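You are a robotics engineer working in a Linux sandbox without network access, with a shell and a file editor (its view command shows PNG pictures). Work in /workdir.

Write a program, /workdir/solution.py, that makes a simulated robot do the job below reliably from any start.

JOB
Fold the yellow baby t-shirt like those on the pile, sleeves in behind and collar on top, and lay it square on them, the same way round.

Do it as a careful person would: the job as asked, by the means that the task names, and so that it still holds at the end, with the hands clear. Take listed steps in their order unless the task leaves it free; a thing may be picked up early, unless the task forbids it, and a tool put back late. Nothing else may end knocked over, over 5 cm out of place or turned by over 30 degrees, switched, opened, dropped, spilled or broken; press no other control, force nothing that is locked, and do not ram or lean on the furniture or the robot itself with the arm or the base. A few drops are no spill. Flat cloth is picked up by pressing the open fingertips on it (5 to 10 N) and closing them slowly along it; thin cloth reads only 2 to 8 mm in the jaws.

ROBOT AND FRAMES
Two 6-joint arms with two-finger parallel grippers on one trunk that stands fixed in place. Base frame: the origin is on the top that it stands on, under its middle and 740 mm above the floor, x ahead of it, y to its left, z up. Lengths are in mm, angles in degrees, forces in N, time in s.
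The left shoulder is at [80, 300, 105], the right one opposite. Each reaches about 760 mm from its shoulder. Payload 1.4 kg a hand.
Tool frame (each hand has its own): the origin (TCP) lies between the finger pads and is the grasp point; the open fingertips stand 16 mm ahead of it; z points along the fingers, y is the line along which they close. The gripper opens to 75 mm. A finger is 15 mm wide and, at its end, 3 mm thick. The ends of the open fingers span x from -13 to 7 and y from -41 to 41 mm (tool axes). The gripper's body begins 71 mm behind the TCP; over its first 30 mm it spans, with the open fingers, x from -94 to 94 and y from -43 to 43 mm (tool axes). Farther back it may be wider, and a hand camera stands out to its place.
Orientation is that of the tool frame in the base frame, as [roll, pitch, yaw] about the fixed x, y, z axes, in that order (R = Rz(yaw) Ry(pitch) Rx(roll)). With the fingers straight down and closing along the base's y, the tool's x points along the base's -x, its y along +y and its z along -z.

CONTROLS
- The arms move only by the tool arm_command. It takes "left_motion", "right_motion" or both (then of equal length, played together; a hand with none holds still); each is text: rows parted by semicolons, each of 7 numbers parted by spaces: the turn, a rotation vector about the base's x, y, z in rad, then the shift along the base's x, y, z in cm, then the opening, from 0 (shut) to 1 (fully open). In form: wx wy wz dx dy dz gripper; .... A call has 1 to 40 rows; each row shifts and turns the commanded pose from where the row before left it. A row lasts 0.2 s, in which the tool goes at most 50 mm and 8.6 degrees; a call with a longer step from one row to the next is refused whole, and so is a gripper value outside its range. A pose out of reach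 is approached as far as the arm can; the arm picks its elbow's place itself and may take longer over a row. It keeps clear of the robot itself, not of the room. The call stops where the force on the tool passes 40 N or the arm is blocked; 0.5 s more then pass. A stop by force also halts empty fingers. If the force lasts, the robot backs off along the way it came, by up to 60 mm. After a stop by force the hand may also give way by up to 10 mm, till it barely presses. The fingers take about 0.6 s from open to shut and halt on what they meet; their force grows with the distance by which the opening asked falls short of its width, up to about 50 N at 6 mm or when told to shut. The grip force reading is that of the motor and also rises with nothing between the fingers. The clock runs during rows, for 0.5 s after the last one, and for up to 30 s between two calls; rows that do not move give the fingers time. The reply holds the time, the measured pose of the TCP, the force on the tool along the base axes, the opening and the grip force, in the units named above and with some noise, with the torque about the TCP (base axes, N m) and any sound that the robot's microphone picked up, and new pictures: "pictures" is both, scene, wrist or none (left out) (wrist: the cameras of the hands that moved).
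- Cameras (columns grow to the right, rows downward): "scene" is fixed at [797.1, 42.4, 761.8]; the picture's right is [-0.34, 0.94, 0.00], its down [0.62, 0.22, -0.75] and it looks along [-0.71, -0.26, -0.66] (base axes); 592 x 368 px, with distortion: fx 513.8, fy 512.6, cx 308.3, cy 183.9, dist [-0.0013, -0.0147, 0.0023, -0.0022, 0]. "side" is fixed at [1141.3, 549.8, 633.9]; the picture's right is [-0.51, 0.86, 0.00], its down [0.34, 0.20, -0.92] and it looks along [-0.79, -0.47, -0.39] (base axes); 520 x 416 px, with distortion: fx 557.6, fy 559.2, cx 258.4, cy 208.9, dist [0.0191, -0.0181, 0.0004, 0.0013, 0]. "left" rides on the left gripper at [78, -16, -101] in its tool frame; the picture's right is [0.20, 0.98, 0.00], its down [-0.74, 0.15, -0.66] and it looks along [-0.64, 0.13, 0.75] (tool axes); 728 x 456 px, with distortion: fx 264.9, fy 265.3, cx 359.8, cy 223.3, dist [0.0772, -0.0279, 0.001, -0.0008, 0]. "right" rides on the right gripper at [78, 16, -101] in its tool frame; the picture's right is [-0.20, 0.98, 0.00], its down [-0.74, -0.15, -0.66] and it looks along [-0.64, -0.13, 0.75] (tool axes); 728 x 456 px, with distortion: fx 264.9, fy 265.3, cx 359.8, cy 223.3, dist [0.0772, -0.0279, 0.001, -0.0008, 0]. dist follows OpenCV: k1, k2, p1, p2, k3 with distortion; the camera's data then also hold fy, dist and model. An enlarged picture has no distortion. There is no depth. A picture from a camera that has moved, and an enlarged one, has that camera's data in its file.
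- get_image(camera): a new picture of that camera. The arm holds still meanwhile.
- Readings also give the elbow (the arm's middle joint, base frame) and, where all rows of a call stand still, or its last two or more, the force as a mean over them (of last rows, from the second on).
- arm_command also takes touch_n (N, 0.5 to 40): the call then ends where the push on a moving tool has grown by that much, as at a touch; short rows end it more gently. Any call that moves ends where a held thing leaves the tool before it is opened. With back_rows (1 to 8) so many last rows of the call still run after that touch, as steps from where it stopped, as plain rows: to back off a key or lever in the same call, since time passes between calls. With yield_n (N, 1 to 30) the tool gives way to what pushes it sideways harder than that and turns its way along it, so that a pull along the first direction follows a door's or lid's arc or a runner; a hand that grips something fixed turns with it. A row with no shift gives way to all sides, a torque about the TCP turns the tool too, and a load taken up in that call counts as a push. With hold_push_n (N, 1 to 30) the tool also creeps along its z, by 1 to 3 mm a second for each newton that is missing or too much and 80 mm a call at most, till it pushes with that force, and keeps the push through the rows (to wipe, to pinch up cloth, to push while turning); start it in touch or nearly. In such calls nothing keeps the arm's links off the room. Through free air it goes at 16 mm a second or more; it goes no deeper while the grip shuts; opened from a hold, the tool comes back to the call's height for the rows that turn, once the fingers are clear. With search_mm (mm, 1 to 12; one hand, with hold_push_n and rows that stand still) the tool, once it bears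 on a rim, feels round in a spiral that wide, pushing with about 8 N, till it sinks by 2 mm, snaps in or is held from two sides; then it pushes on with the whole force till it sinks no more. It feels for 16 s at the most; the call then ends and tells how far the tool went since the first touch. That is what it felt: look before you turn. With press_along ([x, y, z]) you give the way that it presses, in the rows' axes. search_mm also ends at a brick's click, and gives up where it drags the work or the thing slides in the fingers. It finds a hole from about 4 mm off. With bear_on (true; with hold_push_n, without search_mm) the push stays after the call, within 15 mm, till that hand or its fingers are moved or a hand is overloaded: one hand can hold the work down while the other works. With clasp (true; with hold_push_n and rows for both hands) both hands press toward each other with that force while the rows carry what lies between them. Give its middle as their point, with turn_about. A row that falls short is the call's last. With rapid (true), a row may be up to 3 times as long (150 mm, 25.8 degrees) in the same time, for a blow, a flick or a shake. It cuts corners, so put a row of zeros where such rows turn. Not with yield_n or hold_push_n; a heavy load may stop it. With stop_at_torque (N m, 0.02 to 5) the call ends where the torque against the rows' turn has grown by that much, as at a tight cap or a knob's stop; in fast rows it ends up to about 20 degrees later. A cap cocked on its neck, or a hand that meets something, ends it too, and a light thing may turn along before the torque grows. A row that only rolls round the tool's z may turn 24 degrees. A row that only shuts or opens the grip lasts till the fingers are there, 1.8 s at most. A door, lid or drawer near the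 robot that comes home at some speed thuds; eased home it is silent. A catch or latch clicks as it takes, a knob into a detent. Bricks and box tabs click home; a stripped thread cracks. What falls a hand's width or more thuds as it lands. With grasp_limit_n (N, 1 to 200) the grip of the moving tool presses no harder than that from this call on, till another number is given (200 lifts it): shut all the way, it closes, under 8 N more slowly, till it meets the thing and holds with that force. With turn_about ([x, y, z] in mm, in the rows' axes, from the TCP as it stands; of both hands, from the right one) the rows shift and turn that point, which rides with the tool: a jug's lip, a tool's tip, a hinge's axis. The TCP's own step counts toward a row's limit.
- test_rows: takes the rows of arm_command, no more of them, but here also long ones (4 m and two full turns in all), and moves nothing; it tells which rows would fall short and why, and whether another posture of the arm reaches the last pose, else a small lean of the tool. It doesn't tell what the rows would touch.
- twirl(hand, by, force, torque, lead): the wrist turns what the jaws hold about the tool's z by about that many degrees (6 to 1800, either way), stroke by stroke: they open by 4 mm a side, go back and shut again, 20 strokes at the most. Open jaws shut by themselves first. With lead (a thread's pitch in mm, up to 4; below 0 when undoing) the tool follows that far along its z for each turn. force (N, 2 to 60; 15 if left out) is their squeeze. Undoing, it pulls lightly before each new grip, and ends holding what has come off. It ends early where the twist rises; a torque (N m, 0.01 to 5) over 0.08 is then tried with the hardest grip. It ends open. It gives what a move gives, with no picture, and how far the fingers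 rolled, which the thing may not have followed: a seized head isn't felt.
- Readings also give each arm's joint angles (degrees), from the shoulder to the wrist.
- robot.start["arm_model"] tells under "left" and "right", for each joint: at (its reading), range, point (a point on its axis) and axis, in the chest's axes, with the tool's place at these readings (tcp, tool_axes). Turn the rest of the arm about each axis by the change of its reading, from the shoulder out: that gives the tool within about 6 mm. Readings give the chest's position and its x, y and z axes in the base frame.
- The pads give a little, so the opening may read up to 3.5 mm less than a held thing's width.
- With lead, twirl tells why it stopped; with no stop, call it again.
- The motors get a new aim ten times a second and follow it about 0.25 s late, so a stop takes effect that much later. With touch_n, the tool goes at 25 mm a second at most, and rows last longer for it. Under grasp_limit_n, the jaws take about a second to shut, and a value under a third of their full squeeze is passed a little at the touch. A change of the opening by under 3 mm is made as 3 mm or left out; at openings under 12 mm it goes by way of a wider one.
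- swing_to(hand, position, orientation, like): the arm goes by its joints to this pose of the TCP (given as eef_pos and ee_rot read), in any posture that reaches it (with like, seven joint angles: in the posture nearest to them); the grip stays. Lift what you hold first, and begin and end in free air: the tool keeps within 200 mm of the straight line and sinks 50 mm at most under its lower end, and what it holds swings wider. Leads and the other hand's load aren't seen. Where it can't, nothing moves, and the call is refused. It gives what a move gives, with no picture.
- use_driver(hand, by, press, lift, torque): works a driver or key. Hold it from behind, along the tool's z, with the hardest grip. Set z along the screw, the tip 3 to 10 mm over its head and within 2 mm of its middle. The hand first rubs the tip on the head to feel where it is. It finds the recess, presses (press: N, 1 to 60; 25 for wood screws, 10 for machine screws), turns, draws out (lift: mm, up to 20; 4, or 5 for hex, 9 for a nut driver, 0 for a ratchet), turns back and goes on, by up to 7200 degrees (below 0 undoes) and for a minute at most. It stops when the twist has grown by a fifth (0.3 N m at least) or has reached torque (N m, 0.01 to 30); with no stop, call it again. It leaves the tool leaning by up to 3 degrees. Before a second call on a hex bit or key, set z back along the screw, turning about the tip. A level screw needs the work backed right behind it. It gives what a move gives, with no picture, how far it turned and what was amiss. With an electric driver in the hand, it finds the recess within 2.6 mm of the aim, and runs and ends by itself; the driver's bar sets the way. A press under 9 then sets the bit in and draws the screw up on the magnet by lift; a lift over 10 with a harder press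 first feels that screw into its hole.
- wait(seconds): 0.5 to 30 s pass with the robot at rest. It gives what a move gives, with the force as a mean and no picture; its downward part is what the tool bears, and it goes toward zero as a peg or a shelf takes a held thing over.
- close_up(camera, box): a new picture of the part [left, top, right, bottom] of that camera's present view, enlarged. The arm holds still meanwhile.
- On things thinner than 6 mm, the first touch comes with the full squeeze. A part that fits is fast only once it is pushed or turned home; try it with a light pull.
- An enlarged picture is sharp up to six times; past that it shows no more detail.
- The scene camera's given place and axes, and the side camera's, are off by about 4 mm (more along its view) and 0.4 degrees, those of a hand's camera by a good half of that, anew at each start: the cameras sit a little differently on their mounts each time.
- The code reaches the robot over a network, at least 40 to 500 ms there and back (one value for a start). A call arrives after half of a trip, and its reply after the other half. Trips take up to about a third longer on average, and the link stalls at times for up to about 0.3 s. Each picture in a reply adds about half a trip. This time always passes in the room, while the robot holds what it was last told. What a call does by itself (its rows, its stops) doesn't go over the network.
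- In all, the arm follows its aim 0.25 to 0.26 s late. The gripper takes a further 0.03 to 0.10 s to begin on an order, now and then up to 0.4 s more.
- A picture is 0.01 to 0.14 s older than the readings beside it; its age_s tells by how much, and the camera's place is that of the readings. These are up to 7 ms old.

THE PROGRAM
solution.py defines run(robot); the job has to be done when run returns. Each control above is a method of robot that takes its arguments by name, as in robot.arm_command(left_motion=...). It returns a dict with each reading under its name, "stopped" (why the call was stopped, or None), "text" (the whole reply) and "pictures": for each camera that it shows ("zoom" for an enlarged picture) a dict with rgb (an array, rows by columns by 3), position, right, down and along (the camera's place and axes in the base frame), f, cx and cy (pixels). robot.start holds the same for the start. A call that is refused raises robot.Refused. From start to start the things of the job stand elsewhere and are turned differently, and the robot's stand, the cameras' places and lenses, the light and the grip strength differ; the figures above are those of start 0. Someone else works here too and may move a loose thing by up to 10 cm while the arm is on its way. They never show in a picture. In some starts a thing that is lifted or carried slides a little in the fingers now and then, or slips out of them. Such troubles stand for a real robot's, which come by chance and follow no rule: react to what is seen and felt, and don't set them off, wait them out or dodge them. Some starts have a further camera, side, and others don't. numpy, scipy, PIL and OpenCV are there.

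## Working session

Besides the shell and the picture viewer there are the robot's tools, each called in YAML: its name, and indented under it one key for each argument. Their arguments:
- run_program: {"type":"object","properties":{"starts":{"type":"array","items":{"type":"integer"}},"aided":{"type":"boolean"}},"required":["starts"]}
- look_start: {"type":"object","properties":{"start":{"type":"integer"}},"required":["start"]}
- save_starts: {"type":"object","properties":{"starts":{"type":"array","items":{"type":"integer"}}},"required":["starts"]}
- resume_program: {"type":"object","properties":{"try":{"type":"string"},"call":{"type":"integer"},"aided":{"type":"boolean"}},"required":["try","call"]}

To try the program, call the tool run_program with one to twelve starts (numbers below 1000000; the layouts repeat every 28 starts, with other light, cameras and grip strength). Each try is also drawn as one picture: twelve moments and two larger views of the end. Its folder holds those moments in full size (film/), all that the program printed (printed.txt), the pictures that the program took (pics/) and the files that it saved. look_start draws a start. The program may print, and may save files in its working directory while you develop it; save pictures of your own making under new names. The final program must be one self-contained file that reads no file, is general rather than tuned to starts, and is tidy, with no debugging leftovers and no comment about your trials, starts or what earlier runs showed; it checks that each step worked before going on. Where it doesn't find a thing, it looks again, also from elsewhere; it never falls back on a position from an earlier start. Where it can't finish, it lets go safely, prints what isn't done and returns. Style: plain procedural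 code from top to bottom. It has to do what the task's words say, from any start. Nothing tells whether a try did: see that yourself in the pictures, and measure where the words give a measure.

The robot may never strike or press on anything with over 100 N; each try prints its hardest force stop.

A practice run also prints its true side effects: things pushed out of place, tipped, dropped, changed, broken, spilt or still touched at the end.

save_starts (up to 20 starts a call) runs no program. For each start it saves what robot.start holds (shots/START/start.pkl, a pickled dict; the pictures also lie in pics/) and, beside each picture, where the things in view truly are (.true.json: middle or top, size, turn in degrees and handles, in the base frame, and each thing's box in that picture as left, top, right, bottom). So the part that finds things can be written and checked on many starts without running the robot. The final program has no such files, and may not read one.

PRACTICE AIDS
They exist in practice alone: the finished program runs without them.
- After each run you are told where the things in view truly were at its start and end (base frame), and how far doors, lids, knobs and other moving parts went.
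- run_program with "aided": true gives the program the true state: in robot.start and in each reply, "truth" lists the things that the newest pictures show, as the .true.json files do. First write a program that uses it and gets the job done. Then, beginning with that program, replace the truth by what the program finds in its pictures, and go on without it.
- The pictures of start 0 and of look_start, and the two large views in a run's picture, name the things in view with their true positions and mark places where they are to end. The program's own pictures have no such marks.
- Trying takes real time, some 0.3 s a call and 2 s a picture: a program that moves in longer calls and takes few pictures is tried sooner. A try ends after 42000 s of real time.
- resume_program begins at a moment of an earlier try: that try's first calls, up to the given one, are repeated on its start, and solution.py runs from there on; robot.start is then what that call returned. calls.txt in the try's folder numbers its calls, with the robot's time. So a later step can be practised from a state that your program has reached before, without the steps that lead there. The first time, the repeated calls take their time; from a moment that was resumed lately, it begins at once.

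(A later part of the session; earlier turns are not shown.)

```bash
cd /workdir; cat src/act.py src/dbg.py src/main0.py
```

```text
# ---------------------------------------------------------------- planning a pinch and a carry

SCOOP = 0.2  # this tilt for each mm of cloth sets the outer finger on the table while the inner one is on the cloth
SKIM = -2.0  # this tilt keeps the outer finger from catching the pile's top shirt
PINCH = 2  # the number of the stop at which the fingers close
# Releases, as steps of (back against the hand's tilt, up, share of that tilt, opening).
BRUSH_OFF = (0.0, 0.0, 1.0, 24.0), (8.0, 2.0, 1.0, 40.0), (18.0, 10.0, 0.6, 56.0), (8.0, 70.0, 0.6, 56.0)
SLIP_OFF = (0.0, 0.0, 1.0, 24.0), (0.0, 2.0, 1.0, 30.0), (7.0, 10.0, 1.0, 36.0), (35.0, 55.0, 1.0, 36.0)
LIFT_OFF = (0.0, 0.0, 1.0, 16.0), (0.0, 2.0, 1.0, 26.0), (3.0, 10.0, 1.0, 28.0), (15.0, 55.0, 0.7, 32.0)
SIDE_OFF = (0.0, 0.0, 1.0, 14.0), (2.0, 2.0, 1.0, 20.0), (14.0, 12.0, 1.0, 22.0), (30.0, 55.0, 0.7, 26.0)
STAND_OFF = (0.0, 0.0, 1.0, 0.0), (0.0, 5.0, 1.0, 0.0), (0.0, 20.0, 1.0, 0.0), (0.0, 75.0, 1.0, 0.0)


def stop(xy, z, turn=0.0, tilt=(0.0, 0.0)):
    """A place of the fingertips, with the hand's turn since the pinch and its wished tilt."""
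    return [xy[0], xy[1], z, turn, *tilt]


def floor_at(spot):
    return PILE_HEIGHT * (np.abs(into(state["pile"], spot)) < state["pile size"] / 2).all()


def action(spots, inwards, ways, release, opening=44.0, slack=25.0, thick=10.0, edge=True):
    """A job for each spot: pinch there, closing along inward give or take slack, carry along the stops of way, and release.

    With edge the inner finger is set on the spot; without, the fingers close on it from the two sides.
    """
    stops = [np.array([stop(spot, floor_at(spot) + z) for spot in spots]) for z in (thick + 65.0, thick + 14.0, 0.0, 14.0)]
    marks = [PINCH]
    for goal in np.swapaxes(np.array(ways, float), 0, 1):
        count = max(length((goal - stops[-1])[:, :3]).max() / 146.0, np.abs(goal - stops[-1])[:, 3].max() / 25.0)
        stops += list(np.linspace(stops[-1], goal, int(count) + 2)[1:])
        marks.append(len(stops) - 1)
    openings = np.r_[opening * (np.arange(len(stops)) <= PINCH), [step[3] for step in release]]
    stops += [goal + [stop(-back * unit(tilt), rise, 0.0, (share - 1.0) * tilt) for tilt in goal[:, 4:]] for back, rise, share, _ in release]
    return [dict(number=i, spot=np.asarray(spots[i], float), end=goal[i, :2], inward=unit(inwards[i]), stops=own, marks=marks,
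                 opening=opening, openings=openings, slack=slack, thick=thick, edge=edge) for i, own in enumerate(np.swapaxes(stops, 0, 1))]


def yaw_for(hand, job, sense):
    way = bearing(hand, job["spot"])
    return way + wrap(heading(job["inward"]) - 90.0 * (sense + 1 - job["edge"]) - way)


def slant_of(sense, angles):
    yaw, lean, tilt = np.moveaxis(angles, -1, 0)
    return lean[..., None] * toward(yaw) + sense * tilt[..., None] * toward(yaw + 90.0)


def route_for(job, sense, angles):
    """A hand's places and axes for its (yaw, lean, tilt) at each stop."""
    axes = tool_axes(angles[..., 0], slant_of(sense, angles))
    places = tcp_for(job["stops"][:, :3], axes, job["openings"])
    places[..., :PINCH + 1, :2] -= sense * toward(angles[..., :PINCH + 1, 0] + 90.0) * job["edge"] * job["opening"] / 2.0
    return places, axes


def awkwardness(hand, job, sense, angles):
    stops, (yaw, lean, tilt) = job["stops"], np.moveaxis(angles, -1, 0)
    twist = yaw - stops[:, 3]
    steady = np.r_[0.3, 1.0, 1.5, 0.3, np.full(len(stops) - 5, 0.12)]
    return np.concatenate([0.02 * lean, 0.02 * tilt, 0.05 * lean[..., [PINCH]],
                           0.15 * ((slant_of(sense, angles) * unit(stops[:, 4:])).sum(-1) - length(stops[:, 4:])),
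                           0.08 * (yaw[..., [PINCH]] - yaw_for(hand, job, sense)), 0.05 * (twist[..., -8:] - twist[..., [PINCH]]),
                           *(steady * np.diff(angle) for angle in (twist, lean, tilt))], -1)


def planned(jobs, senses):
    """The plan for these jobs of the hands with the least awkward angles that leave the arms room, or None."""
    count = len(next(iter(jobs.values()))["stops"])
    if len(jobs) == 2 and unit((jobs["left"]["stops"] - jobs["right"]["stops"])[:, :2])[:, 1].min() < -0.75:
        return None
    start, free = np.zeros((2, count, len(jobs), 3))
    for i, (hand, job) in enumerate(jobs.items()):
        ways, yaw = bearing(hand, job["stops"]), yaw_for(hand, job, senses[i])
        if abs(yaw - ways[PINCH]) > 112.0 + job["slack"]:
            return None
        rolls = np.clip(yaw + job["stops"][:, 3] - ways, -100.0, 100.0)
        start[:, i], free[:, i] = np.c_[ways + rolls, 20.0 * toward(-rolls) * [1.0, senses[i]]], (min(3.0 * job["slack"], 100.0), 80.0, 80.0)
        tilt = SKIM if floor_at(job["spot"]) else SCOOP * job["thick"]
        start[PINCH, i], free[PINCH, i] = (yaw, 10.0, tilt * job["edge"]), (job["slack"], 37.0, 0.1)

    def routes(x):
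        return {hand: route_for(jobs[hand], senses[i], x.reshape(*x.shape[:-1], *start.shape)[..., i, :]) for i, hand in enumerate(jobs)}

    def room(x):
        own, balls = zip(*(room_for(hand, *route) for hand, route in routes(x).items()))
        apart = gaps(*balls, *(arm_balls(hand, PARKED[hand]) for hand in HANDS if hand not in jobs))
        return np.concatenate([*own, (apart - state["apart"]) / 2.0], -1)

    def cramped(x):
        return 2.0 * np.maximum(0.0, 5.5 - room(x))

    def awkward(x):
        angles = x.reshape(*x.shape[:-1], *start.shape)
        return np.concatenate([awkwardness(hand, jobs[hand], senses[i], angles[..., i, :]) for i, hand in enumerate(jobs)], -1)

    def slopes(x):
        by_stop = cramped(x + 0.01 * np.tile(np.eye(start[0].size), count)) - cramped(x)
        return np.vstack([block_diag(*np.moveaxis(by_stop, 0, -1)), (awkward(x + 0.01 * np.eye(len(x))) - awkward(x)).T]) / 0.01

    fit = least_squares(lambda x: np.r_[cramped(x).ravel(), awkward(x)], start.ravel(), slopes,
                        ((start - free).ravel(), (start + free).ravel()), ftol=3e-3, max_nfev=40)
    note_why(list(jobs), senses, round(fit.cost), room(fit.x).min(1).round(), room(fit.x).argmin(1))
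    for hand, (places, axes) in routes(fit.x).items():
        tips = places[PINCH] + (FINGERTIPS + np.outer(SIDES, [0.0, jobs[hand]["opening"] / 2, 0.0])) @ axes[PINCH].T
        if clear_of_things(tips).min() < 15.0 and not floor_at(jobs[hand]["spot"]):
            return None
    return dict(cost=fit.cost, jobs=jobs, senses=senses, routes=routes(fit.x)) if room(fit.x).min() > 1.5 else None


def first_plan(actions, most=np.inf, orders=None):
    """The best plan, with the hands in one of these orders or in any, for the first of these actions that has one; else None."""
    for jobs in actions:
        plans = [planned(dict(zip(hands, jobs)), senses) for hands in orders or itertools.permutations(HANDS, len(jobs))
                 for senses in itertools.product(SIDES, repeat=len(jobs))]
        plans = [plan for plan in plans if plan and plan["cost"] < most]
        if plans:
            return min(plans, key=lambda plan: plan["cost"])
    return None


def replanned(plan, actions):
    """The plan for the first of these actions that the hands can do with the same grips; else None."""
    plans = (planned({hand: jobs[job["number"]] for hand, job in plan["jobs"].items()}, plan["senses"]) for jobs in actions)
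    return next(filter(None, plans), None)


# ---------------------------------------------------------------- pinching and carrying

def holds(hand):
    return width(hand) > 1.0 and state["last"][hand + "_grip_force"] > 3.5


def let_go(hands):
    poses = {hand: pose(hand) for hand in hands}
    move({hand: [(p + (rise + 22.0 * abs(axes[2, 1])) * UP, axes, 44.0) for rise in (0.0, 2.0, 30.0)] for hand, (p, axes) in poses.items()})


def pinch(jobs, routes, deeper):
    """Presses the open fingertips on the cloth and closes them along it."""
    def over(hand, shift):
        places, axes = routes[hand]
        return places[PINCH] + shift + at(deeper * jobs[hand]["inward"], 0.0), axes[PINCH], jobs[hand]["opening"]

    if not (move({hand: [over(hand, (job["thick"] + 14.0) * UP)] for hand, job in jobs.items()})
            and move({hand: [over(hand, at(0.8 * lag(hand), z)) for z in (14.0, 0.0)] for hand in jobs})):
        return
    rows = {}
    for hand, job in jobs.items():
        wide, count = job["opening"], round(job["opening"] / 12.0)
        along = at(routes[hand][1][PINCH, :, 1], 0.0)
        along *= 1.0 if along[:2] @ job["inward"] > 0 else -1.0
        rows[hand] = [(np.zeros(3), 0.5 * along * side, wide) for side in (-1, 1) * 2]
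        rows[hand] += [(np.zeros(3), (0.45 * wide / count if job["edge"] and i < count else 1.2 * (-1) ** i) * along,
                        max(0.0, 1.0 - (i + 1) / count) * wide) for i in range(count + 1)]
    if not send(rows, hold_push_n=9.0, press_along=[0, 0, -1]):
        move({hand: [(pose(hand)[0] + rise * UP, pose(hand)[1], 0.0) for rise in (1.0, 2.0, 3.0)] for hand in jobs})


def approach(plan, mask):
    """Goes over the plan's spots; tells whether the shirt still lies as in mask."""
    jobs = plan["jobs"].values()
    keep(plan, mask)
    goals = {hand: joints_for(hand, places[0], axes[0])[0] for hand, (places, axes) in plan["routes"].items()}
    cameras = views_from({**PARKED, **goals}, max(job["opening"] for job in jobs))
    height = floor_at(points_of(mask).mean(0)) + 0.6 * max(job["thick"] for job in jobs)
    state["moved"] = has_moved(mask, cameras, height) and not state.get("moved")
    say("MOVED" * int(state["moved"]))
    return not state["moved"]


def grab(plan, mask):
    """Pinches the plan's spots; tells whether all hands hold."""
    jobs, routes = plan["jobs"], plan["routes"]
    if not approach(plan, mask):
        return False
    for deeper in (0.0, 5.0, -3.0):
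        pinch(jobs, routes, deeper)
        jobs = {hand: job for hand, job in jobs.items() if not holds(hand)}
        if not jobs:
            state["apart"] = APART
            return True
        say("MISSED", *jobs)
        let_go(jobs)
    let_go(routes)
    return False


def stops_of(plan, first, last):
    """The numbers of the stops that lead from one stop of the action's way to another; 0 is the pinch."""
    marks = next(iter(plan["jobs"].values()))["marks"]
    return list(range(marks[first] + 1, marks[last] + 1))


def paths_of(plan, numbers):
    return {hand: [(places[i], axes[i], plan["jobs"][hand]["openings"][i]) for i in numbers] for hand, (places, axes) in plan["routes"].items()}


def carry(plan, first=0, last=-1, **options):
    """Carries the cloth along a part of the way, also if some of it slips out; tells whether all hands still hold it."""
    routes, numbers = plan["routes"], stops_of(plan, first, last)
    for attempt in range(4):
        if not numbers or move(paths_of(plan, numbers), **options):
            return all(map(holds, routes))
        nearest = np.argmin(sum(length(places[numbers] - pose(hand)[0]) for hand, (places, _) in routes.items()))
        numbers = numbers[nearest + 1:]
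    return False


def finish(plan, first=0):
    """Carries the cloth to the end of the way and lets go; tells whether it was held till then."""
    held = carry(plan, first)
    if not move(paths_of(plan, range(-4, 0))):
        let_go(plan["routes"])
    say("  held", held)
    return held


def slide(mask, spots, ends):
    """Presses the shut fingers on two spots of the shirt and slides it over the table till they are at ends."""
    plan = first_plan([action(spots, ends - spots, [[stop(end, 0.0)] for end in ends], STAND_OFF, 0.0, slack=90.0, edge=False)])
    if plan and approach(plan, mask):
        move(paths_of(plan, [PINCH - 1]))
        move(paths_of(plan, [PINCH]))
        if move(paths_of(plan, [PINCH] * 4 + [-4]), speed=14.0, hold_push_n=5.0, press_along=[0, 0, -1]):
            move(paths_of(plan, [-2, -1]))
        else:
            let_go(HANDS)

import time, pickle, json, traceback
np.set_printoptions(precision=0, suppress=True, linewidth=200)
T0 = time.time()
def say(*a):
    if a == ('',): return
    with open('log.txt', 'a') as f: print(*[round(float(x), 2) if isinstance(x, (float, np.floating)) else x for x in a], file=f)
def log(rows, options, r):
    s = ' | '.join('%s %s lag%s F%s w%.1f/%d' % (h[0], np.round(pose(h)[0] + pose(h)[1] @ FINGERTIPS).astype(int), np.round(lag(h)).astype(int), np.round(r[h + '_wrist_force']).astype(int), width(h), r[h + '_grip_force']) for h in rows)
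    keys = tuple(k + ':' for k in r if 'reach' not in k and 'sound' not in k) + ('left joints allow', 'right joints allow')
    extra = [l for l in r['text'].split('\n') if l.strip() and not l.startswith(keys)]
    say('  t%.1f real%.0f n%d %s %s %s' % (r['time_s'], time.time() - T0, len(next(iter(rows.values()))), s, 'PUSH' * ('hold_push_n' in options), ('!! ' + ' '.join(extra)[:300]) * bool(extra)))
    note(r)
def note(r):
    for t in r.get('truth', []) or []:
        if t['name'] == 'baby t-shirt': state['truth'] = t
def note_why(*a): state['why'] = state.get('why', [])[-30:] + [a]
def why():
    for w in state.pop('why', []): say('WHY', *w)
def merged(cameras):
    out = np.zeros(CELLS + (3,))
    for c in cameras[::-1]:
        rgb, seen = top_view(c); out[seen] = rgb[seen]
    out[(state['clear'] > 1) & (state['clear'] < 2.5)] = (0, 2, 2)
    return out
def shown(rgb, mask=None, marks=()):
    im = np.clip(rgb * 125, 0, 255).astype(np.uint8).copy()
    if mask is not None: im[mask & ~grown(mask, -1)] = (255, 0, 255)
    for k, m in enumerate(marks):
        c = cell(m); cv2.circle(im, (int(c[1]), int(c[0])), 5, [(255, 0, 0), (0, 0, 255), (0, 255, 0), (0, 255, 255), (255, 255, 255), (0, 0, 0)][k % 6], -1)
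    (x0, y0), (x1, y1) = cell([60, -440]), cell([540, 240])
    return im[x0:x1, y0:y1][::-1, ::-1]
def keep_views(tag, cameras, **more):
    n = state['kept'] = state.get('kept', 0) + (tag != 'held'); name = 'top%02d_%s' % (n, tag) if tag != 'held' else 'held%02d_%04d' % (n, state['last']['time_s'])
    pickle.dump(dict(cameras=cameras, state={k: v for k, v in state.items() if k not in ('robot', 'last', 'why', 'cameras', 'clear')}, taken=np.packbits(state['clear'] < 1), time=state['last']['time_s'], **more), open(name + '.pkl', 'wb'))
    return name
LIMIT = 3400
def keep_cameras(cameras):
    state['cameras'] = cameras
    if time.time() - T0 > LIMIT: raise Failed('practice time is up')
def keep(plan, mask):
    tag = [f.name for f in traceback.extract_stack() if f.name not in ('keep', 'approach', 'grab', 'lay', '<listcomp>')][-1] if plan else 'end'; jobs = [plan['jobs'][h] for h in HANDS if h in plan['jobs']] if plan else []
    name = keep_views(tag, state['cameras'], plan=plan)
    cv2.imwrite(name + '.png', shown(merged(state['cameras']), mask, [j['spot'] for j in jobs] + [j['end'] for j in jobs])[:, :, ::-1])
    t = state.get('truth')
    say('KEPT', name, 't', state['last']['time_s'], 'area', int(mask.sum()), 'cost', plan and round(plan['cost']), t and [np.round(t[k]).astype(int).tolist() for k in ('own_corners', 'neck', 'top_z')] or '')
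def zoom(point, size, cam='side'):
    if cam not in state['robot'].start['pictures'] and state['robot'].start['time_s'] < 1: cam = 'scene'
    c = look(cam); u, v = project(c, point); r = size / 2 * c['lens'][0, 0] / length(point - c['position']); h, w = c['rgb'].shape[:2]
    u, v = np.clip(u, r * 1.25, w - r * 1.25), np.clip(v, r, h - r)
    return state['robot'].close_up(camera=cam, box=[int(u - r * 1.25), int(v - r), int(u + r * 1.25), int(v + r)])


def run(robot):
    begin(robot)
    try:
        if not (calibrate() or calibrate()):
            raise Failed("the hands' cameras cannot be calibrated on the arms' base plates")
        find_table()
        while True:
            with suppress(Rumpled):
                stack(*fold(*flatten()))
                break
        print("The t-shirt lies folded on the pile.")
    except (Failed, robot.Refused) as failure:
        for hand in filter(holds, HANDS):
            let_go([hand])
        print("Not done:", failure)
    say("END", state["steps"], int(time.time() - T0))
```

```bash
cd /workdir; cat src/kin.py src/mot.py
```

```text
"""Folds the yellow baby t-shirt and lays it on the pile."""
import itertools
from contextlib import suppress
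from functools import partial

import cv2
import numpy as np
from scipy import ndimage
from scipy.interpolate import CubicHermiteSpline
from scipy.linalg import block_diag
from scipy.optimize import least_squares, minimize
from scipy.spatial.transform import Rotation

HANDS = ("left", "right")
SIDE = {"left": 1.0, "right": -1.0}
OTHER = {"left": "right", "right": "left"}
UP = np.array([0.0, 0.0, 1.0])
CORNER = np.array([-60.0, -740.0])  # cell (0, 0) of the table's map; a cell is 1 mm, rows run along x
CELLS = (700, 1200)
state = {}


class Failed(Exception):
    """The job cannot be finished."""


class Rumpled(Exception):
    """The shirt has to be spread out and folded anew."""


# ---------------------------------------------------------------- geometry

def rot(axis, degrees):
    angle = np.radians(degrees)
    i = "xyz".index(axis)
    j, k = (i + 1) % 3, (i + 2) % 3
    matrix = np.zeros(np.shape(angle) + (3, 3))
    matrix[..., i, i] = 1.0
    matrix[..., j, j] = matrix[..., k, k] = np.cos(angle)
    matrix[..., k, j], matrix[..., j, k] = np.sin(angle), -np.sin(angle)
    return matrix


def length(v):
    return np.linalg.norm(v, axis=-1)


def unit(v):
    return np.asarray(v, float) / np.maximum(length(v), 1e-9)[..., None]


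def heading(v):
    return np.degrees(np.arctan2(np.asarray(v)[..., 1], np.asarray(v)[..., 0]))


def toward(degrees):
    return np.stack([np.cos(np.radians(degrees)), np.sin(np.radians(degrees))], -1)


def wrap(degrees):
    return (degrees + 180.0) % 360.0 - 180.0


def at(xy, z):
    return np.array([xy[0], xy[1], z], float)


def turn_between(a, b):
    return Rotation.from_matrix(b @ a.T).as_rotvec()


def frame_at(origin, degrees):
    """A level frame: its origin, and its two axes as rows."""
    return np.asarray(origin, float), toward(np.array([degrees, degrees + 90.0]))


def out_of(frame, points):
    return frame[0] + np.asarray(points, float) @ frame[1]


def into(frame, points):
    return (np.asarray(points, float) - frame[0]) @ frame[1].T


# ---------------------------------------------------------------- the arms

UPPER_ARM, FOREARM, WRIST, HAND = 264.0, 252.2, 73.3, np.array([42.5, 0.0, 167.2])
JOINT_LOW = np.array([-145.0, -85.0, 8.0, -72.0, -85.0, -115.0])
JOINT_HIGH = np.array([145.0, 115.0, 158.0, 99.5, 85.0, 115.0])
FINGERTIPS = np.array([-3.0, 0.0, 16.0])  # the middle between them, in the tool's frame
HAND_BALLS = np.array([(-14, 0, -11, 14), (-52, 38, -70, 12), (-52, -38, -70, 12), (-88, 42, -100, 14), (-90, -36, -78, 14),
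                       (-80, 0, -88, 18), (-4, 34, -62, 12), (-4, -34, -62, 12), (88, -20, -112, 19), (35, -12, -112, 12),
                       (-45, 0, -95, 40), (-45, 0, -150, 37), (-47, 0, -195, 37)], float)
MAST = np.linspace([0.0, 0.0, 20.0], [0.0, 0.0, 740.0], 19), np.r_[68.0, 52.0, np.full(17, 27.0)]
THINGS_HEIGHT = 48.0
FARTHEST = 575.0  # unless the table is seen to end, a wall may stand beyond this
# How an arm and its camera differ from what the readings tell, and the usual sizes of these errors.
JOINT_OFFSETS, FOOT_SHIFT, CAMERA_TURN, CAMERA_SHIFT = slice(0, 6), slice(6, 9), slice(9, 12), slice(12, 15)
USUAL_ERRORS = np.array([0.5, 1.0, 1.0, 4.0, 2.0, 4.0, 15.0, 5.0, 5.0, 0.3, 0.3, 0.3, 3.0, 3.0, 3.0])


def arm_base(hand):
    return np.array([60.0, 300.0 * SIDE[hand], 105.0]) + state["errors"][hand][FOOT_SHIFT]


def bearing(hand, point):
    return heading(np.asarray(point)[..., :2] - arm_base(hand)[:2])


def tool_axes(yaw, tilt=(0.0, 0.0)):
    """Fingers down and turned by yaw, then tilted toward the level vector tilt by its length in degrees."""
    way = heading(tilt)
    return rot("z", way) @ rot("y", -length(tilt)) @ rot("z", yaw - way) @ np.diag([-1.0, 1.0, -1.0])


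def joints_for(hand, p, axes):
    """Joint angles (between the links) of poses, and their margins to the limits in degrees."""
    c = p - axes @ HAND - arm_base(hand)
    azimuth = heading(c)
    local = rot("z", -azimuth) @ axes
    sideways = np.degrees(np.arcsin(np.clip(local[..., 1, 2], -1, 1)))
    pitch = np.degrees(np.arctan2(local[..., 0, 2], local[..., 2, 2])) % 360.0
    roll = heading((rot("x", sideways) @ rot("y", -pitch) @ local)[..., 0])
    r = length(c[..., :2]) - 20.0 - WRIST * np.sin(np.radians(pitch))
    z = c[..., 2] - WRIST * np.cos(np.radians(pitch))
    span = np.hypot(r, z)
    bend = np.arccos(np.clip((span ** 2 - UPPER_ARM ** 2 - FOREARM ** 2) / (2 * UPPER_ARM * FOREARM), -1, 1))
    shoulder = np.degrees(np.arctan2(r, z) - np.arctan2(FOREARM * np.sin(bend), UPPER_ARM + FOREARM * np.cos(bend)))
    bend = np.degrees(bend)
    q = np.stack([azimuth, shoulder, bend, pitch - shoulder - bend, sideways, roll], -1)
    read = q - state["errors"][hand][JOINT_OFFSETS]
    spare = (UPPER_ARM + FOREARM - span[..., None]) / 2.0 - 4.0
    return q, np.concatenate([np.minimum(read - JOINT_LOW, JOINT_HIGH - read), spare], -1)


def arm_points(hand, q):
    """Shoulder, elbow, wrist, hand's root and TCP, and the tool's axes, at these joint angles."""
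    plane, pitches = rot("z", q[..., 0]), np.cumsum(q[..., 1:4], -1)
    points = [arm_base(hand) + plane[..., 0] * 20.0]
    for i, link in enumerate((UPPER_ARM, FOREARM, WRIST)):
        points.append(points[-1] + link * (plane @ rot("y", pitches[..., i]))[..., 2])
    axes = plane @ rot("y", pitches[..., 2]) @ rot("x", -q[..., 4]) @ rot("z", q[..., 5])
    return np.stack(points + [points[-1] + axes @ HAND], -2), axes


def arm_balls(hand, q):
    """Centres and radii of balls that cover an arm: 9 up to the elbow, 8 from there to the wrist, then the hand's."""
    points, axes = arm_points(hand, q)
    shoulder, elbow, wrist, root, tcp = np.moveaxis(points, -2, 0)
    plane = rot("z", q[..., 0])
    foot = np.broadcast_to(arm_base(hand) - 90.0 * UP, shoulder.shape)
    bracket = wrist - 240.0 * (plane @ rot("y", q[..., 1:3].sum(-1) + 13.0))[..., 2]
    motor = root - 72.0 * (plane @ rot("y", q[..., 1:4].sum(-1)))[..., 0]
    links = [np.linspace(a, b, count, axis=-2) for a, b, count in (
        (foot, (foot + shoulder) / 2, 2), (shoulder, elbow, 7), (bracket, wrist, 7), (motor, motor, 1))]
    own = tcp[..., None, :] + (HAND_BALLS[:, :3] * [1.0, SIDE[hand], 1.0]) @ np.swapaxes(axes, -1, -2)
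    radii = np.r_[45.0, 48.0, 60.0, np.full(5, 44.0), 58.0, 56.0, np.full(5, 42.0), 52.0, 46.0, HAND_BALLS[:, 3]]
    return np.concatenate(links + [own], -2), radii


def gaps(a, b):
    """How far each ball of a is from the nearest one of b."""
    squares = (a[0] ** 2).sum(-1)[..., None] + (b[0] ** 2).sum(-1)[..., None, :] - 2.0 * a[0] @ np.swapaxes(b[0], -1, -2)
    return (np.sqrt(np.abs(squares)) - b[1]).min(-1) - a[1]


def clear_of_things(points):
    """How far these points are from the pile and the basket."""
    level = ndimage.map_coordinates(state["clear"], np.moveaxis(points[..., :2] - CORNER, -1, 0), order=1, mode="nearest")
    return np.hypot(level, np.maximum(points[..., 2] - THINGS_HEIGHT, 0.0))


def room_for(hand, p, axes):
    """How freely the arm holds these poses (its joints' margins, its gaps to itself and to the room), and its balls."""
    q, margins = joints_for(hand, p, axes)
    centres, radii = arm_balls(hand, q)
    own = gaps((centres[..., 17:, :], radii[17:]), (centres[..., :7, :], radii[:7])).min(-1)
    mast = gaps((centres[..., 8:, :], radii[8:]), MAST).min(-1)
    body = centres[..., 18:, :]
    table = (np.min([body[..., 2], state["farthest"] - body[..., 0], clear_of_things(body)], 0) - radii[18:]).min(-1)
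    return np.concatenate([margins, np.stack([own - 10.0, mast, table], -1) / 2.0 - 5.0], -1), (centres, radii)


def tcp_for(tips, axes, opening=0.0):
    """The TCP that puts the fingertips' middle over these points, and the lowest tip at their height."""
    p = tips - axes @ FINGERTIPS
    p[..., 2] += 10.0 * np.abs(axes[..., 2, 0]) + (opening / 2.0 + 2.0) * np.abs(axes[..., 2, 1])
    return p


# ---------------------------------------------------------------- moving

PARKED = {"left": np.array([25.0, -20.0, 75.0, 85.0, 0.0, -40.0]),
          "right": np.array([-25.0, -20.0, 75.0, 85.0, 0.0, 40.0])}
SURVEY = {"left": np.array([-27.0, 7.0, 33.0, 88.0, -30.0, -105.0]),
          "right": np.array([-6.0, -9.0, 63.0, 88.0, 52.0, 88.0])}
ASIDE = {"left": np.array([27.0, -32.0, 73.0, 92.0, -24.0, -105.0]),
         "right": np.array([-40.0, -18.0, 72.0, 90.0, -27.0, -105.0])}
OUTWARD = {"left": np.array([50.0, -23.0, 74.0, 92.0, -24.0, -63.0]),
           "right": np.array([-69.0, -23.0, 74.0, 92.0, 24.0, 63.0])}
JAW = 75.0
APART = 14.0  # the least gap between the two arms


def offset(hand, p, axes, sign):
    """The pose to which the joints' offsets (sign 1) or their reverse (sign -1) take this one."""
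    q = joints_for(hand, p, axes)[0]
    points, turns = arm_points(hand, np.array([q, q + sign * state["errors"][hand][JOINT_OFFSETS]]))
    return p + points[1, -1] - points[0, -1], turns[1] @ turns[0].T @ axes


def as_read(hand, p, axes):
    p, axes = offset(hand, p, axes, -1)
    return p - state["errors"][hand][FOOT_SHIFT], axes


def reading(hand, reply=None):
    reply = reply or state["last"]
    return (np.array(reply[hand + "_eef_pos"], float),
            Rotation.from_euler("xyz", reply[hand + "_ee_rot"], degrees=True).as_matrix())


def pose(hand, reply=None):
    p, axes = reading(hand, reply)
    return offset(hand, p + state["errors"][hand][FOOT_SHIFT], axes, 1)


def lag(hand):
    """From where the hand has come to rest to where it is commanded."""
    return state["aim"][hand][0] - reading(hand)[0]


def joints(hand):
    return joints_for(hand, *pose(hand))[0]


def width(hand):
    return state["last"][hand + "_width"]


def begin(robot):
    state.clear()
    state.update(robot=robot, last=robot.start, farthest=FARTHEST, clear=np.full(CELLS, 999.0), grey={}, held=[], least=np.inf, steps=0,
                 apart=APART)
    state["errors"] = {hand: 0.0 * USUAL_ERRORS for hand in HANDS}
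    state["aim"] = {hand: reading(hand) for hand in HANDS}
    state["opening"] = {hand: JAW if width(hand) > 20 else 0.0 for hand in HANDS}


def send(rows, **options):
    """Plays each hand's rows of (turn, shift, opening); tells whether all of them ran."""
    text = {hand + "_motion": "; ".join(" ".join("%.4f" % v for v in [*turn, *(shift / 10.0), opening / JAW])
                                        for turn, shift, opening in steps) for hand, steps in rows.items()}
    reply = state["last"] = state["robot"].arm_command(**text, **options)
    state["apart"] += 1.5 * ("the other arm" in reply["text"])
    whole = not reply["stopped"] and "out of reach" not in reply["text"]
    for hand, steps in rows.items():
        p, axes = state["aim"][hand]
        for turn, shift, opening in steps:
            p, axes = p + shift, Rotation.from_rotvec(turn).as_matrix() @ axes
        if "hold_push_n" in options:
            p = at(p, reading(hand)[0][2] - 5.0)
        state["aim"][hand] = (p, axes) if whole else reading(hand)
        state["opening"][hand] = opening if whole or width(hand) > 12.0 else 0.0
    log(rows, options, reply)
    return whole


def move(paths, speed=48.0, rest=0, pictures="none", **options):
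    """Takes each hand through its (position, axes, opening); both reach their n-th one together."""
    turn_step = 0.0029 * max(speed, 50.0)
    now = dict(state["aim"])
    rows = {hand: [] for hand in paths}
    for goals in zip(*paths.values()):
        legs = {}
        for hand, (p, axes, opening) in zip(paths, goals):
            p, axes = as_read(hand, p, axes)
            legs[hand] = turn_between(now[hand][1], axes), p - now[hand][0], opening
            now[hand] = p, axes
        count = max(max(length(turn) / turn_step, length(shift) / speed) for turn, shift, _ in legs.values())
        count = max(1, int(np.ceil(count)))
        for hand, (turn, shift, opening) in legs.items():
            rows[hand] += [(turn / count, shift / count, opening)] * count
    for steps in rows.values():
        steps += [(np.zeros(3), np.zeros(3), steps[-1][2])] * rest
    total = len(next(iter(rows.values())))
    if speed > 50.0:
        options["rapid"] = True
    return all(send({hand: steps[first:first + 40] for hand, steps in rows.items()},
                    pictures=pictures if first + 40 >= total else "none", **options) for first in range(0, total, 40))


def sweep(stations):
    """The joint angles of both arms in small steps through these stations."""
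    steps = {hand: [] for hand in HANDS}
    for start, end in zip(stations, stations[1:]):
        longest = 0.0
        for hand in HANDS:
            points, axes = arm_points(hand, np.linspace(start[hand], end[hand], 9))
            turns = Rotation.from_matrix(axes[1:] @ np.swapaxes(axes[:-1], 1, 2)).magnitude()
            longest = max(longest, 8 * length(np.diff(points[:, -1], axis=0)).max() / 85.0, 8 * turns.max() / 0.24)
        for hand in HANDS:
            steps[hand] += list(np.linspace(start[hand], end[hand], int(longest) + 2)[1:])
    return {hand: np.array(q) for hand, q in steps.items()}


def swing_path(goals):
    """A way for both arms to these joint angles (a hand with none stays) that keeps them clear of each other."""
    start = {hand: joints(hand) for hand in HANDS}
    end = {**start, **goals}
    detours = [[], *([{**start, hand: end[hand]}] for hand in HANDS), *([{**start, hand: PARKED[hand]},
               {**end, hand: PARKED[hand]}] for hand in HANDS), [PARKED]]
    found = []
    for detour in detours:
        steps = sweep([start, *detour, end])
        apart = gaps(*(arm_balls(hand, steps[hand]) for hand in HANDS)).min(-1)
        found.append((min(apart.min() - min(apart[-1], APART + 6.0), 0.0), -len(apart), steps))
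    steps = max(found, key=lambda way: way[:2])[2]
    return {hand: [(points[-1], axes) for points, axes in zip(*arm_points(hand, steps[hand]))] for hand in HANDS}


def swing(goals, opening=0.0, **options):
    """Moves the arms through free air to these joint angles, and sets the opening at the end."""
    for attempt in range(4):
        paths = {hand: [(*step, opening if i >= len(path) - 3 else state["opening"][hand]) for i, step in enumerate(path)]
                 for hand, path in swing_path(goals).items()}
        if move(paths, speed=100.0, **options):
            return
        for hand in HANDS:
            points, axes = arm_points(hand, joints(hand) + [7.0 * SIDE[hand], -1.5 * attempt, -2.0, 0.0, 0.0, 0.0])
            move({hand: [(points[-1], axes, JAW / 2)]})
    raise Failed("the arms do not get to where they are sent")
```

```bash
cd /workdir; cat src/vis.py src/top.py src/fit.py
```

```text
# ---------------------------------------------------------------- cameras

def camera_from(picture, hand=None, reply=None):
    """A picture with its camera's data; a hand's camera is put where the calibrated arm holds it."""
    left, _, right = np.linalg.svd(np.array([picture["right"], picture["down"], picture["along"]], float))
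    f = float(picture["f"])
    camera = dict(rgb=picture["rgb"], position=np.array(picture["position"], float), axes=left @ right, hand=hand,
                  lens=np.array([[f, 0, picture["cx"]], [0, picture.get("fy", f), picture["cy"]], [0, 0, 1.0]]),
                  dist=np.array(picture.get("dist", np.zeros(5)), float))
    if hand:
        p, axes = reading(hand, reply)
        true_p, true_axes = pose(hand, reply)
        errors = state["errors"][hand]
        turn = true_axes @ Rotation.from_rotvec(errors[CAMERA_TURN], degrees=True).as_matrix() @ axes.T
        camera.update(position=true_p + true_axes @ (axes.T @ (camera["position"] - p) + errors[CAMERA_SHIFT]),
                      axes=camera["axes"] @ turn.T, tool=(true_p, true_axes), opening=(reply or state["last"])[hand + "_width"])
    return camera


def look(name):
    return camera_from(state["robot"].get_image(camera=name)["pictures"][name], name if name in HANDS else None)


def project(camera, points):
    local = (np.asarray(points, float) - camera["position"]) @ camera["axes"].T
    depth = np.maximum(local[..., 2], 1e-3)
    x, y = local[..., 0] / depth, local[..., 1] / depth
    k1, k2, p1, p2 = camera["dist"][:4]
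    r2 = x * x + y * y
    scale = 1 + k1 * r2 + k2 * r2 * r2
    lens = camera["lens"]
    u = lens[0, 0] * (x * scale + 2 * p1 * x * y + p2 * (r2 + 2 * x * x)) + lens[0, 2]
    v = lens[1, 1] * (y * scale + p1 * (r2 + 2 * y * y) + 2 * p2 * x * y) + lens[1, 2]
    return np.where(((depth > 1) & (r2 < 3.0))[..., None], np.stack([u, v], -1), -1e4)


def rays(camera, pixels):
    flat = cv2.undistortPointsIter(np.asarray(pixels, float).reshape(-1, 1, 2), camera["lens"], camera["dist"],
                                   None, None, (cv2.TERM_CRITERIA_COUNT, 30, 0)).reshape(-1, 2)
    ways = np.c_[flat, np.ones(len(flat))] @ camera["axes"]
    return ways / np.linalg.norm(ways, axis=1, keepdims=True)


def own_hand_mask(camera):
    """The pixels in which a hand's camera sees its own gripper."""
    mask = np.zeros(camera["rgb"].shape[:2], np.uint8)
    if camera["hand"]:
        p, axes = camera["tool"]
        half = camera["opening"] / 2.0
        parts = [[(x, y, -62.0) for x in (-90.0, 4.0) for y in (-56.0 - half / 3, 56.0 + half / 3)]
                 + [(x, y, -90.0) for x in (-20.0, 2.0) for y in (-50.0, 50.0)]]
        for side in (-1.0, 1.0):
            parts.append([(x, side * (half + y), z) for x, y, z in
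                          ((9, -1, 18), (9, 4, 18), (-14, -1, 18), (-14, 4, 18), (10, -1, -55), (10, 32, -55),
                           (-60, -1, -70), (-60, 32, -70), (10, 9, -8))])
        for part in parts:
            pixels = project(camera, p + np.array(part) @ axes.T)
            cv2.fillConvexPoly(mask, cv2.convexHull(pixels[pixels[:, 0] > -5e3].astype(np.int32)), 1)
    return cv2.dilate(mask, disc(5)) > 0


def cameras_in(reply):
    return [camera_from(picture, name if name in HANDS else None, reply) for name, picture in reply["pictures"].items()]


def views_from(goals, opening=0.0):
    """The hands' pictures at these joint angles. At rest in free air the readings also refine the commanded poses."""
    swing(goals, opening, rest=2, pictures="wrist")
    for hand, (p, axes) in state["aim"].items():
        state["aim"][hand] = p - lag(hand) / 2, Rotation.from_rotvec(turn_between(axes, reading(hand)[1]) / 2).as_matrix() @ axes
    return cameras_in(state["last"])


def disc(radius):
    return cv2.getStructuringElement(cv2.MORPH_ELLIPSE, (2 * radius + 1, 2 * radius + 1))


# ---------------------------------------------------------------- calibration on the holes in the arms' base plates

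HOLES = np.array([[(60.0 + x, middle + y, 2.0) for x in (-20, 20) for y in (-20, 20)] for middle in (-370, -230, 230, 370)])
PLATE_VIEWS = np.array([(20, -14, 105, 84, -31, -63), (10, 13, 78, 91, -41, -76), (11, -20, 115, 83, 34, 73),
                        (-35, 2, 96, 87, -40, 19), (-41, -9, 89, 81, -4, 25), (-60, -30, 102, 61, -23, 35),
                        (-69, -33, 117, 44, 4, 43), (-55, -12, 108, 84, 38, 75), (-70, -24, 97, 90, 2, 95),
                        (-65, -19, 39, 92, 7, 65)], float)


def holes_in(camera, square):
    """The places and pixels, as rows, of those holes of a square of four that show as bright dots."""
    corner = square.mean(0) - [85.0, 85.0, 0.0]
    pixels = project(camera, corner + np.stack(np.indices((171, 171, 1)), -1)[:, :, 0]).astype(np.float32)
    light = np.log(camera["rgb"].mean(2, dtype=np.float32) + 5.0)
    light = cv2.GaussianBlur(cv2.remap(light, pixels, None, cv2.INTER_LINEAR, borderValue=9.0), (0, 0), 1.2)
    contrast = light - cv2.dilate(light, disc(7) - np.pad(disc(6), 1))
    dots = []
    for i, j in np.argwhere(((contrast > 0.06) & (light == cv2.dilate(light, disc(4))))[4:-4, 4:-4]):
        dot = np.maximum(light[i:i + 9, j:j + 9] - (light - 0.6 * contrast)[i + 4, j + 4], 0.0)
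        dots.append(corner + at(np.add(ndimage.center_of_mass(dot), (i, j)), 0.0))
    dots, found = np.array(dots), []
    for dot, hole in itertools.product(dots, square):
        off = length((square - hole + dot)[:, None] - dots)
        near = off.min(1) < 5.0
        if near.sum() > max(len(found), 1 + (length(dot - hole) > 8.0) + (length(dot - hole) > 20.0)):
            found = np.c_[square, project(camera, dots[off.argmin(1)])][near]
    return list(found)


def calibrate():
    """Finds each arm's errors; tells whether they explain the pictures."""
    replies = []
    for postures in (*({"left": q, "right": q * [-1, 1, 1, 1, -1, -1]} for q in PLATE_VIEWS), SURVEY, ASIDE):
        views_from(postures)
        replies.append(state["last"])

    def cameras(hand):
        return [camera_from(reply["pictures"][hand], hand, reply) for reply in replies]

    def misses(shares, hand, seen):
        state["errors"][hand] = shares * USUAL_ERRORS
        return np.vstack([project(camera, holes[:, :3]) - holes[:, 3:] for camera, holes in zip(cameras(hand), seen)])

    def softened(shares, hand, seen, tolerance):
        off = misses(shares, hand, seen)
        return np.r_[(off / 0.7 / (1.0 + (length(off)[:, None] / tolerance) ** 2) ** 0.4).ravel(), shares]

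    good = True
    for hand in HANDS:
        fits = []
        for pitch, roll in itertools.product((0.0, -1.3, 1.3), (0.0, -1.2, 1.2)):
            shares = np.r_[0.0, 0.0, 0.0, pitch, 0.0, roll, pitch, np.zeros(8)]
            for tolerance in (20.0, 8.0, 4.0, 2.5):
                seen = [np.reshape([hole for square in HOLES for hole in holes_in(camera, square)], (-1, 5)) for camera in cameras(hand)]
                shares = least_squares(softened, shares, args=(hand, seen, tolerance), max_nfev=25).x
            close = length(misses(shares, hand, seen)) < 3.0
            fits.append((close.sum(), close.mean(), state["errors"][hand]))
            if close.sum() >= 42 and close.mean() > 0.9:
                break
        count, share, state["errors"][hand] = max(fits, key=lambda fit: fit[:2])
        say("calibrated", hand, [int(fit[0]) for fit in fits], share, state["errors"][hand].round(1).tolist())
        good &= count >= 28 and share > 0.8
    return good

# ---------------------------------------------------------------- the table seen from above

def cell(xy):
    return tuple(np.clip(np.round(np.asarray(xy)[..., :2] - CORNER).astype(int), 0, np.array(CELLS) - 1).T)


def points_of(mask):
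    return np.argwhere(mask) + CORNER


def grown(mask, radius):
    change = cv2.dilate if radius > 0 else cv2.erode
    return change(mask.astype(np.uint8), disc(abs(radius))) > 0


def distance_to(mask):
    return cv2.distanceTransform((~mask).astype(np.uint8), cv2.DIST_L2, 5).clip(0.0, 999.0).astype(float)


def largest(mask):
    labels, count = ndimage.label(mask)
    return labels == 1 + np.argmax(np.bincount(labels.ravel())[1:]) if count else mask


def robot_mask(camera):
    """The pixels in which the arms or the mast may hide the table."""
    mask = own_hand_mask(camera).astype(np.uint8)
    groups = [(np.linspace([0, 0, 20], [0, 0, 800], 40), np.r_[48, 45, 42, 35, np.full(36, 26.0)])]
    for hand in HANDS:
        centres, radii = arm_balls(hand, joints(hand))
        count = 15 if hand == camera["hand"] else None
        groups.append((centres[:count], np.clip(radii[:count], 26.0, 44.0)))
    around = np.array([toward(a) for a in range(0, 360, 30)])
    for centres, radii in groups:
        for centre, radius in zip(centres, radii):
            way = unit(centre - camera["position"])
            across = unit(np.cross(way, [0.3, 0.5, 0.8]))
            rim = project(camera, centre + radius * around @ np.array([across, np.cross(way, across)]))
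            if (rim[:, 0] > -5e3).all():
                cv2.fillConvexPoly(mask, rim.astype(np.int32), 1)
    return mask > 0


def top_view(camera, height=6.0):
    """The picture drawn onto a level plane, its colours as multiples of the table's grey, and what is seen of it."""
    if "hidden" not in camera:
        camera["hidden"] = robot_mask(camera)
    grid = np.stack([*np.meshgrid(CORNER[0] + np.arange(0, CELLS[0], 4) + 1.5, CORNER[1] + np.arange(0, CELLS[1], 4) + 1.5,
                                  indexing="ij"), np.full((CELLS[0] // 4, CELLS[1] // 4), height)], -1)
    pixels = project(camera, grid).astype(np.float32)
    pixels = np.nan_to_num(cv2.resize(np.where(pixels < -5e3, np.nan, pixels), CELLS[::-1]), nan=-1e4)
    rgb = cv2.remap(camera["rgb"], pixels, None, cv2.INTER_LINEAR).astype(np.float32) + 1.0
    clear = np.pad(~camera["hidden"][3:-3, 3:-3], 3).astype(np.uint8)
    seen = cv2.remap(clear, pixels, None, cv2.INTER_NEAREST) > 0
    if "grey" not in camera:
        (x0, y0), (x1, y1) = cell([100, -600]), cell([400, 450])
        sample = rgb[x0:x1:4, y0:y1:4][seen[x0:x1:4, y0:y1:4]]
        known = state["grey"].get(camera["hand"], np.full(3, 128.0))
        warmth = np.log(sample[:, 1] / sample[:, 2] * known[2] / known[1])
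        if camera["hand"] not in state["grey"] and len(sample):
            warmth -= np.percentile(warmth, 15)
        table = sample[(np.abs(warmth) < 0.07) & (sample[:, 0] > 0.55 * known[0])]
        camera["grey"] = np.median(table[table[:, 0] < 1.3 * np.percentile(table[:, 0], 15)], axis=0) if len(table) > 500 else known
    return rgb / camera["grey"], seen


def is_yellow(rgb):
    return (rgb[..., 1] > 1.52 * rgb[..., 2]) & (rgb[..., 0] > 0.85 * rgb[..., 1]) & (rgb[..., 0] > 0.12)


def cloth_in(camera, height):
    """The shirt's cells in a camera's top view, with its print, and the cells that the camera sees."""
    rgb, seen = top_view(camera, height)
    yellow = is_yellow(rgb) & seen
    between = distance_to(distance_to(yellow) > 30.0) > 30.0
    return ndimage.binary_fill_holes(grown(grown(yellow | (between & (rgb[..., 2] > min(1.3, 245.0 / camera["grey"][2]))), 3), -3)) & seen, seen


def has_moved(mask, cameras, height):
    """Whether the cameras see the shirt clearly beside the place that mask gives."""
    views = [cloth_in(camera, height) for camera in cameras]
    votes = sum(2.0 * cloth - seen for cloth, seen in views)[::3, ::3].astype(np.float32)
    misfit = votes.clip(0.0).sum() - cv2.matchTemplate(np.pad(votes, 40), mask[::3, ::3].astype(np.float32), cv2.TM_CCORR)
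    say("  gone", 3 * (np.array(np.unravel_index(misfit.argmin(), misfit.shape)) - 40), int(misfit.min()), int(misfit[39:42, 39:42].min()))
    return misfit.min() < 0.6 * misfit[39:42, 39:42].min() - 60.0


def shirt_mask(cameras, height=8.0):
    """Where the shirt is in all cameras that see the place; the first two give its outline."""
    some, every = np.zeros(CELLS, bool), np.ones(CELLS, bool)
    for i, camera in enumerate(cameras):
        cloth, seen = cloth_in(camera, height)
        some |= cloth
        every &= (cloth if i < 2 else grown(cloth, 4)) | ~seen
    return ndimage.binary_fill_holes(largest(grown(grown(some & every, -2), 2)))


# ---------------------------------------------------------------- shapes

# The flat t-shirt as (u, v): u runs from the hem to the collar, v from the middle to the side.
SHIRT_LENGTH, HALF_WIDTH = 325.0, 122.0
SIDES = (1.0, -1.0)
PILE_HEIGHT = 40.0
CLEAR_COLLAR = 0.7


def box(frame, u, v):
    """The cells between these limits of a frame's two coordinates."""
    corners = out_of(frame, [(u[0], v[0]), (u[1], v[0]), (u[1], v[1]), (u[0], v[1])]) - CORNER
    return cv2.fillConvexPoly(np.zeros(CELLS, np.uint8), np.round(8 * corners[:, ::-1]).astype(np.int32), 1, shift=3) > 0


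def extent(mask, frame, axis, place):
    """The least and the greatest coordinate of the mask along one axis of the frame, at this place on the other."""
    points = into(frame, points_of(mask))
    off = np.abs(points[:, 1 - axis] - place)
    return np.percentile(points[off < off.min() + 5.0, axis], [0.3, 99.7])


def edge_at(mask, frame, u, side):
    return (side * extent(mask, frame, 1, u)).max()


def corners_of(mask):
    """The outline's corners on the table, counter-clockwise: (point, direction into the cloth, angle)."""
    rim = max(cv2.findContours(mask.astype(np.uint8), cv2.RETR_EXTERNAL, cv2.CHAIN_APPROX_NONE)[0], key=len)
    rim = ndimage.gaussian_filter1d(rim[:, 0, ::-1] + CORNER, 2.0, axis=0, mode="wrap")
    before, after = unit(np.roll(rim, 40, 0) - rim), unit(np.roll(rim, -40, 0) - rim)
    angles = (heading(before) - heading(after)) % 360.0
    sharpest = (angles == ndimage.minimum_filter1d(angles, 61, mode="wrap")) & (angles < 150.0)
    return [(rim[i], unit(before[i] + after[i]), angles[i]) for i in np.flatnonzero(sharpest & (rim[:, 0] < state["edge"] + 8.0))]


def hem_in(mask, held):
    """The frame in the middle of an end that is as wide, straight and square as the hem, or None.

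    An end between the places where the hands have let go needs to fit less well.
    """
    found = []
    for (a, _, one), (b, _, other) in itertools.permutations(corners_of(mask), 2):
        if abs(length(a - b) / 2 - HALF_WIDTH + 8.0) < 18.0 and max(abs(one - 93.0), abs(other - 93.0)) < 35.0:
            frame = frame_at((a + b) / 2, heading(b - a) + 90.0)
            bends = [extent(mask, frame, 0, v)[0] for v in (-75.0, -25.0, 25.0, 75.0)]
            sides = [edge_at(mask, frame, u, side) - HALF_WIDTH + 4.0 for u in (35.0, 75.0) for side in SIDES]
            slope, start = np.polyfit((-75.0, -25.0, 25.0, 75.0), bends, 1)
            known = len(held) == 2 and length(np.mean(held, 0) - frame[0]) < 50.0
            found.append((max(np.abs(bends).max(), 0.7 * np.abs(sides).max()) - 8.0 * known,
                          frame_at(out_of(frame, (start, 0.0)), heading(frame[1][0]) - np.degrees(slope))))
    misfit, frame = min(found, key=lambda hem: hem[0], default=(np.inf, None))
    return frame if misfit < 20.0 and mask.sum() > 42000 else None


def neck_in(mask, frame):
    """How far beside the axis of the hem's frame the middle between the collar's two points lies."""
    ends = ndimage.grey_closing([extent(mask, frame, 0, v)[1] for v in np.arange(-84.0, 85.0, 2.0)], 13)
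    peaks = 2.0 * ends[7:-7] - ends[:-14] - ends[14:]
    return 2.0 * np.argmax(peaks[:-42] + peaks[42:]) - 28.0


def print_area(camera, mask, height):
    """How much of the white print on the chest shows."""
    rgb, seen = top_view(camera, height)
    return (grown(mask, -3) & seen & ~is_yellow(rgb) & (rgb[..., 1] > 0.9)).sum()


def is_face_up(cameras, mask, hem):
    """Whether the body shows its print or, with the shoulders turned over onto it, these show no front neckline."""
    if extent(mask, hem, 0, 0.0)[1] < SHIRT_LENGTH - 60.0:
        return collar_in(cameras[:2], mask, 15.0, heading(-hem[1][0]) + np.array([-20.0, 0.0, 20.0]))[1] < CLEAR_COLLAR
    return print_area(cameras[0], mask, 6.0) > 600


def table_edge(camera):
    """How far ahead the table's grey top ends."""
    rgb, seen = top_view(camera, 0.0)
    (x0, y0), (_, y1) = cell([350.0, -300.0]), cell([350.0, 40.0])
    grey = np.abs(np.log(rgb[..., 0] / rgb[..., 2])) < 0.18
    bare = seen & ~is_yellow(rgb)
    other = (bare & ~grey)[x0:, y0:y1].sum(1) > (bare & grey)[x0:, y0:y1].sum(1) + 10
    return min(350.0 + np.argmax(np.r_[other, True]), FARTHEST)


def basket_cells(camera):
    """The cells within a bright rim that stands on the table."""
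    rgb, seen = top_view(camera, 54.0)
    light = np.log(cv2.GaussianBlur(rgb[..., 0], (0, 0), 2.0))
    rim = (cv2.morphologyEx(light, cv2.MORPH_GRADIENT, disc(4)) > 0.18) & (light > 0.15)
    rim &= grown(seen, -6) & (distance_to(cloth_in(camera, 54.0)[0]) > 10.0)
    rim[cell([state["edge"] - 45.0, 0.0])[0]:] = False
    found = np.zeros(CELLS, bool)
    labels, count = ndimage.label(distance_to(rim) < 24.0)
    for label in range(1, count + 1):
        hull = cv2.convexHull(cv2.findNonZero((rim & (labels == label)).astype(np.uint8)))
        if cv2.contourArea(hull) > 6000:
            inside = cv2.fillConvexPoly(np.zeros(CELLS, np.uint8), hull, 1) > 0
            found |= inside & (1.015 < np.median(rgb[inside, 0] / rgb[inside, 1]) < 1.15)
    return found


def pile_cells(camera):
    """The cells of the pile's pale green top in a camera's view, and those in which it would show."""
    rgb, seen = top_view(camera, PILE_HEIGHT - 12.0)
    red, green, blue = np.moveaxis(cv2.GaussianBlur(rgb, (0, 0), 1.5), -1, 0)
    seen = seen & ~grown(is_yellow(rgb), 5)
    return grown(grown((green > 1.04 * red) & (green > 1.04 * blue) & (green > 0.5) & seen, -3), 3), seen


def fitted_box(votes, size, frame, inertia=0.0):
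    """The frame near this one in which a box of that size gathers the most votes; each mm or degree of change costs inertia."""
    def cost(x):
        return inertia * length(x - start) - votes[box(frame_at(x[:2], x[2]), *np.outer(size, (-0.5, 0.5)))].sum()

    start = np.r_[frame[0], heading(frame[1][0])]
    simplex = start + np.vstack([np.zeros(3), np.diag([15.0, 15.0, 5.0])])
    fit = minimize(cost, start, method="Nelder-Mead", options=dict(initial_simplex=simplex, xatol=0.3, fatol=10.0))
    return frame_at(fit.x[:2], fit.x[2])


def pile_in(camera):
    """The frame in the middle of the pile, pointing to its collar, and its length and width; None unless all of it shows."""
    found, seen = pile_cells(camera)
    found = ndimage.binary_fill_holes(largest(grown(grown(found, 6), -6)))
    if not 15000 < found.sum() < 36000 or (grown(found, 4) & ~seen).sum() > 300:
        return None
    middle, _, turn = cv2.minAreaRect(points_of(found).astype(np.float32))
    light = cv2.GaussianBlur(np.log(top_view(camera, PILE_HEIGHT - 2.0)[0].sum(2)), (0, 0), 2.0)
    grooves = np.maximum(cv2.morphologyEx(light, cv2.MORPH_BLACKHAT, disc(11)) - 0.03, 1e-6) * grown(found, -12)
    collar = heading(ndimage.center_of_mass(grooves) + CORNER - middle)
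    frame = frame_at(middle, turn + 90.0 * np.round(wrap(collar - turn) / 90.0))
    size = np.sqrt(12.0) * into(frame, points_of(found)).std(0)
    return fitted_box(2.0 * found - 1.0, size, frame), size


def arc(radius, facing, span):
    """A filter that averages over an arc about its middle."""
    kernel = np.zeros((121, 121), np.float32)
    np.add.at(kernel, tuple(np.round(60 + radius * toward(facing + np.linspace(-span, span, 200))).astype(int).T), 1 / 200)
    return kernel


def collar_in(cameras, mask, height, facings):
    """The frame in the middle of a front neckline within the mask, pointing away from the chest, and how clear it is."""
    (x0, y0), (x1, y1) = cell(points_of(mask).min(0) - 20.0), cell(points_of(mask).max(0) + 20.0)
    found = []
    for camera in cameras:
        rgb, seen = top_view(camera, height)
        light = cv2.GaussianBlur(np.log(rgb[x0:x1, y0:y1, :2].sum(2)), (0, 0), 1.0)
        lines = np.clip(cv2.morphologyEx(light, cv2.MORPH_BLACKHAT, disc(5)) / 0.12, 0.0, 1.0) * (grown(mask, -2) & seen)[x0:x1, y0:y1]
        thick = cv2.GaussianBlur(cv2.dilate(lines, disc(1)), (0, 0), 1.0)
        for facing in facings:
            seam = arc(50.5, facing + 180.0, 80.0) + 0.4 * arc(38.5, facing + 180.0, 80.0) - arc(60.0, facing + 180.0, 80.0)
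            score = cv2.filter2D(thick, -1, seam, borderType=cv2.BORDER_CONSTANT)
            found.append((frame_at(CORNER + (x0, y0) + np.unravel_index(score.argmax(), score.shape), facing), score.max()))
    return max(found, key=lambda collar: collar[1])
```

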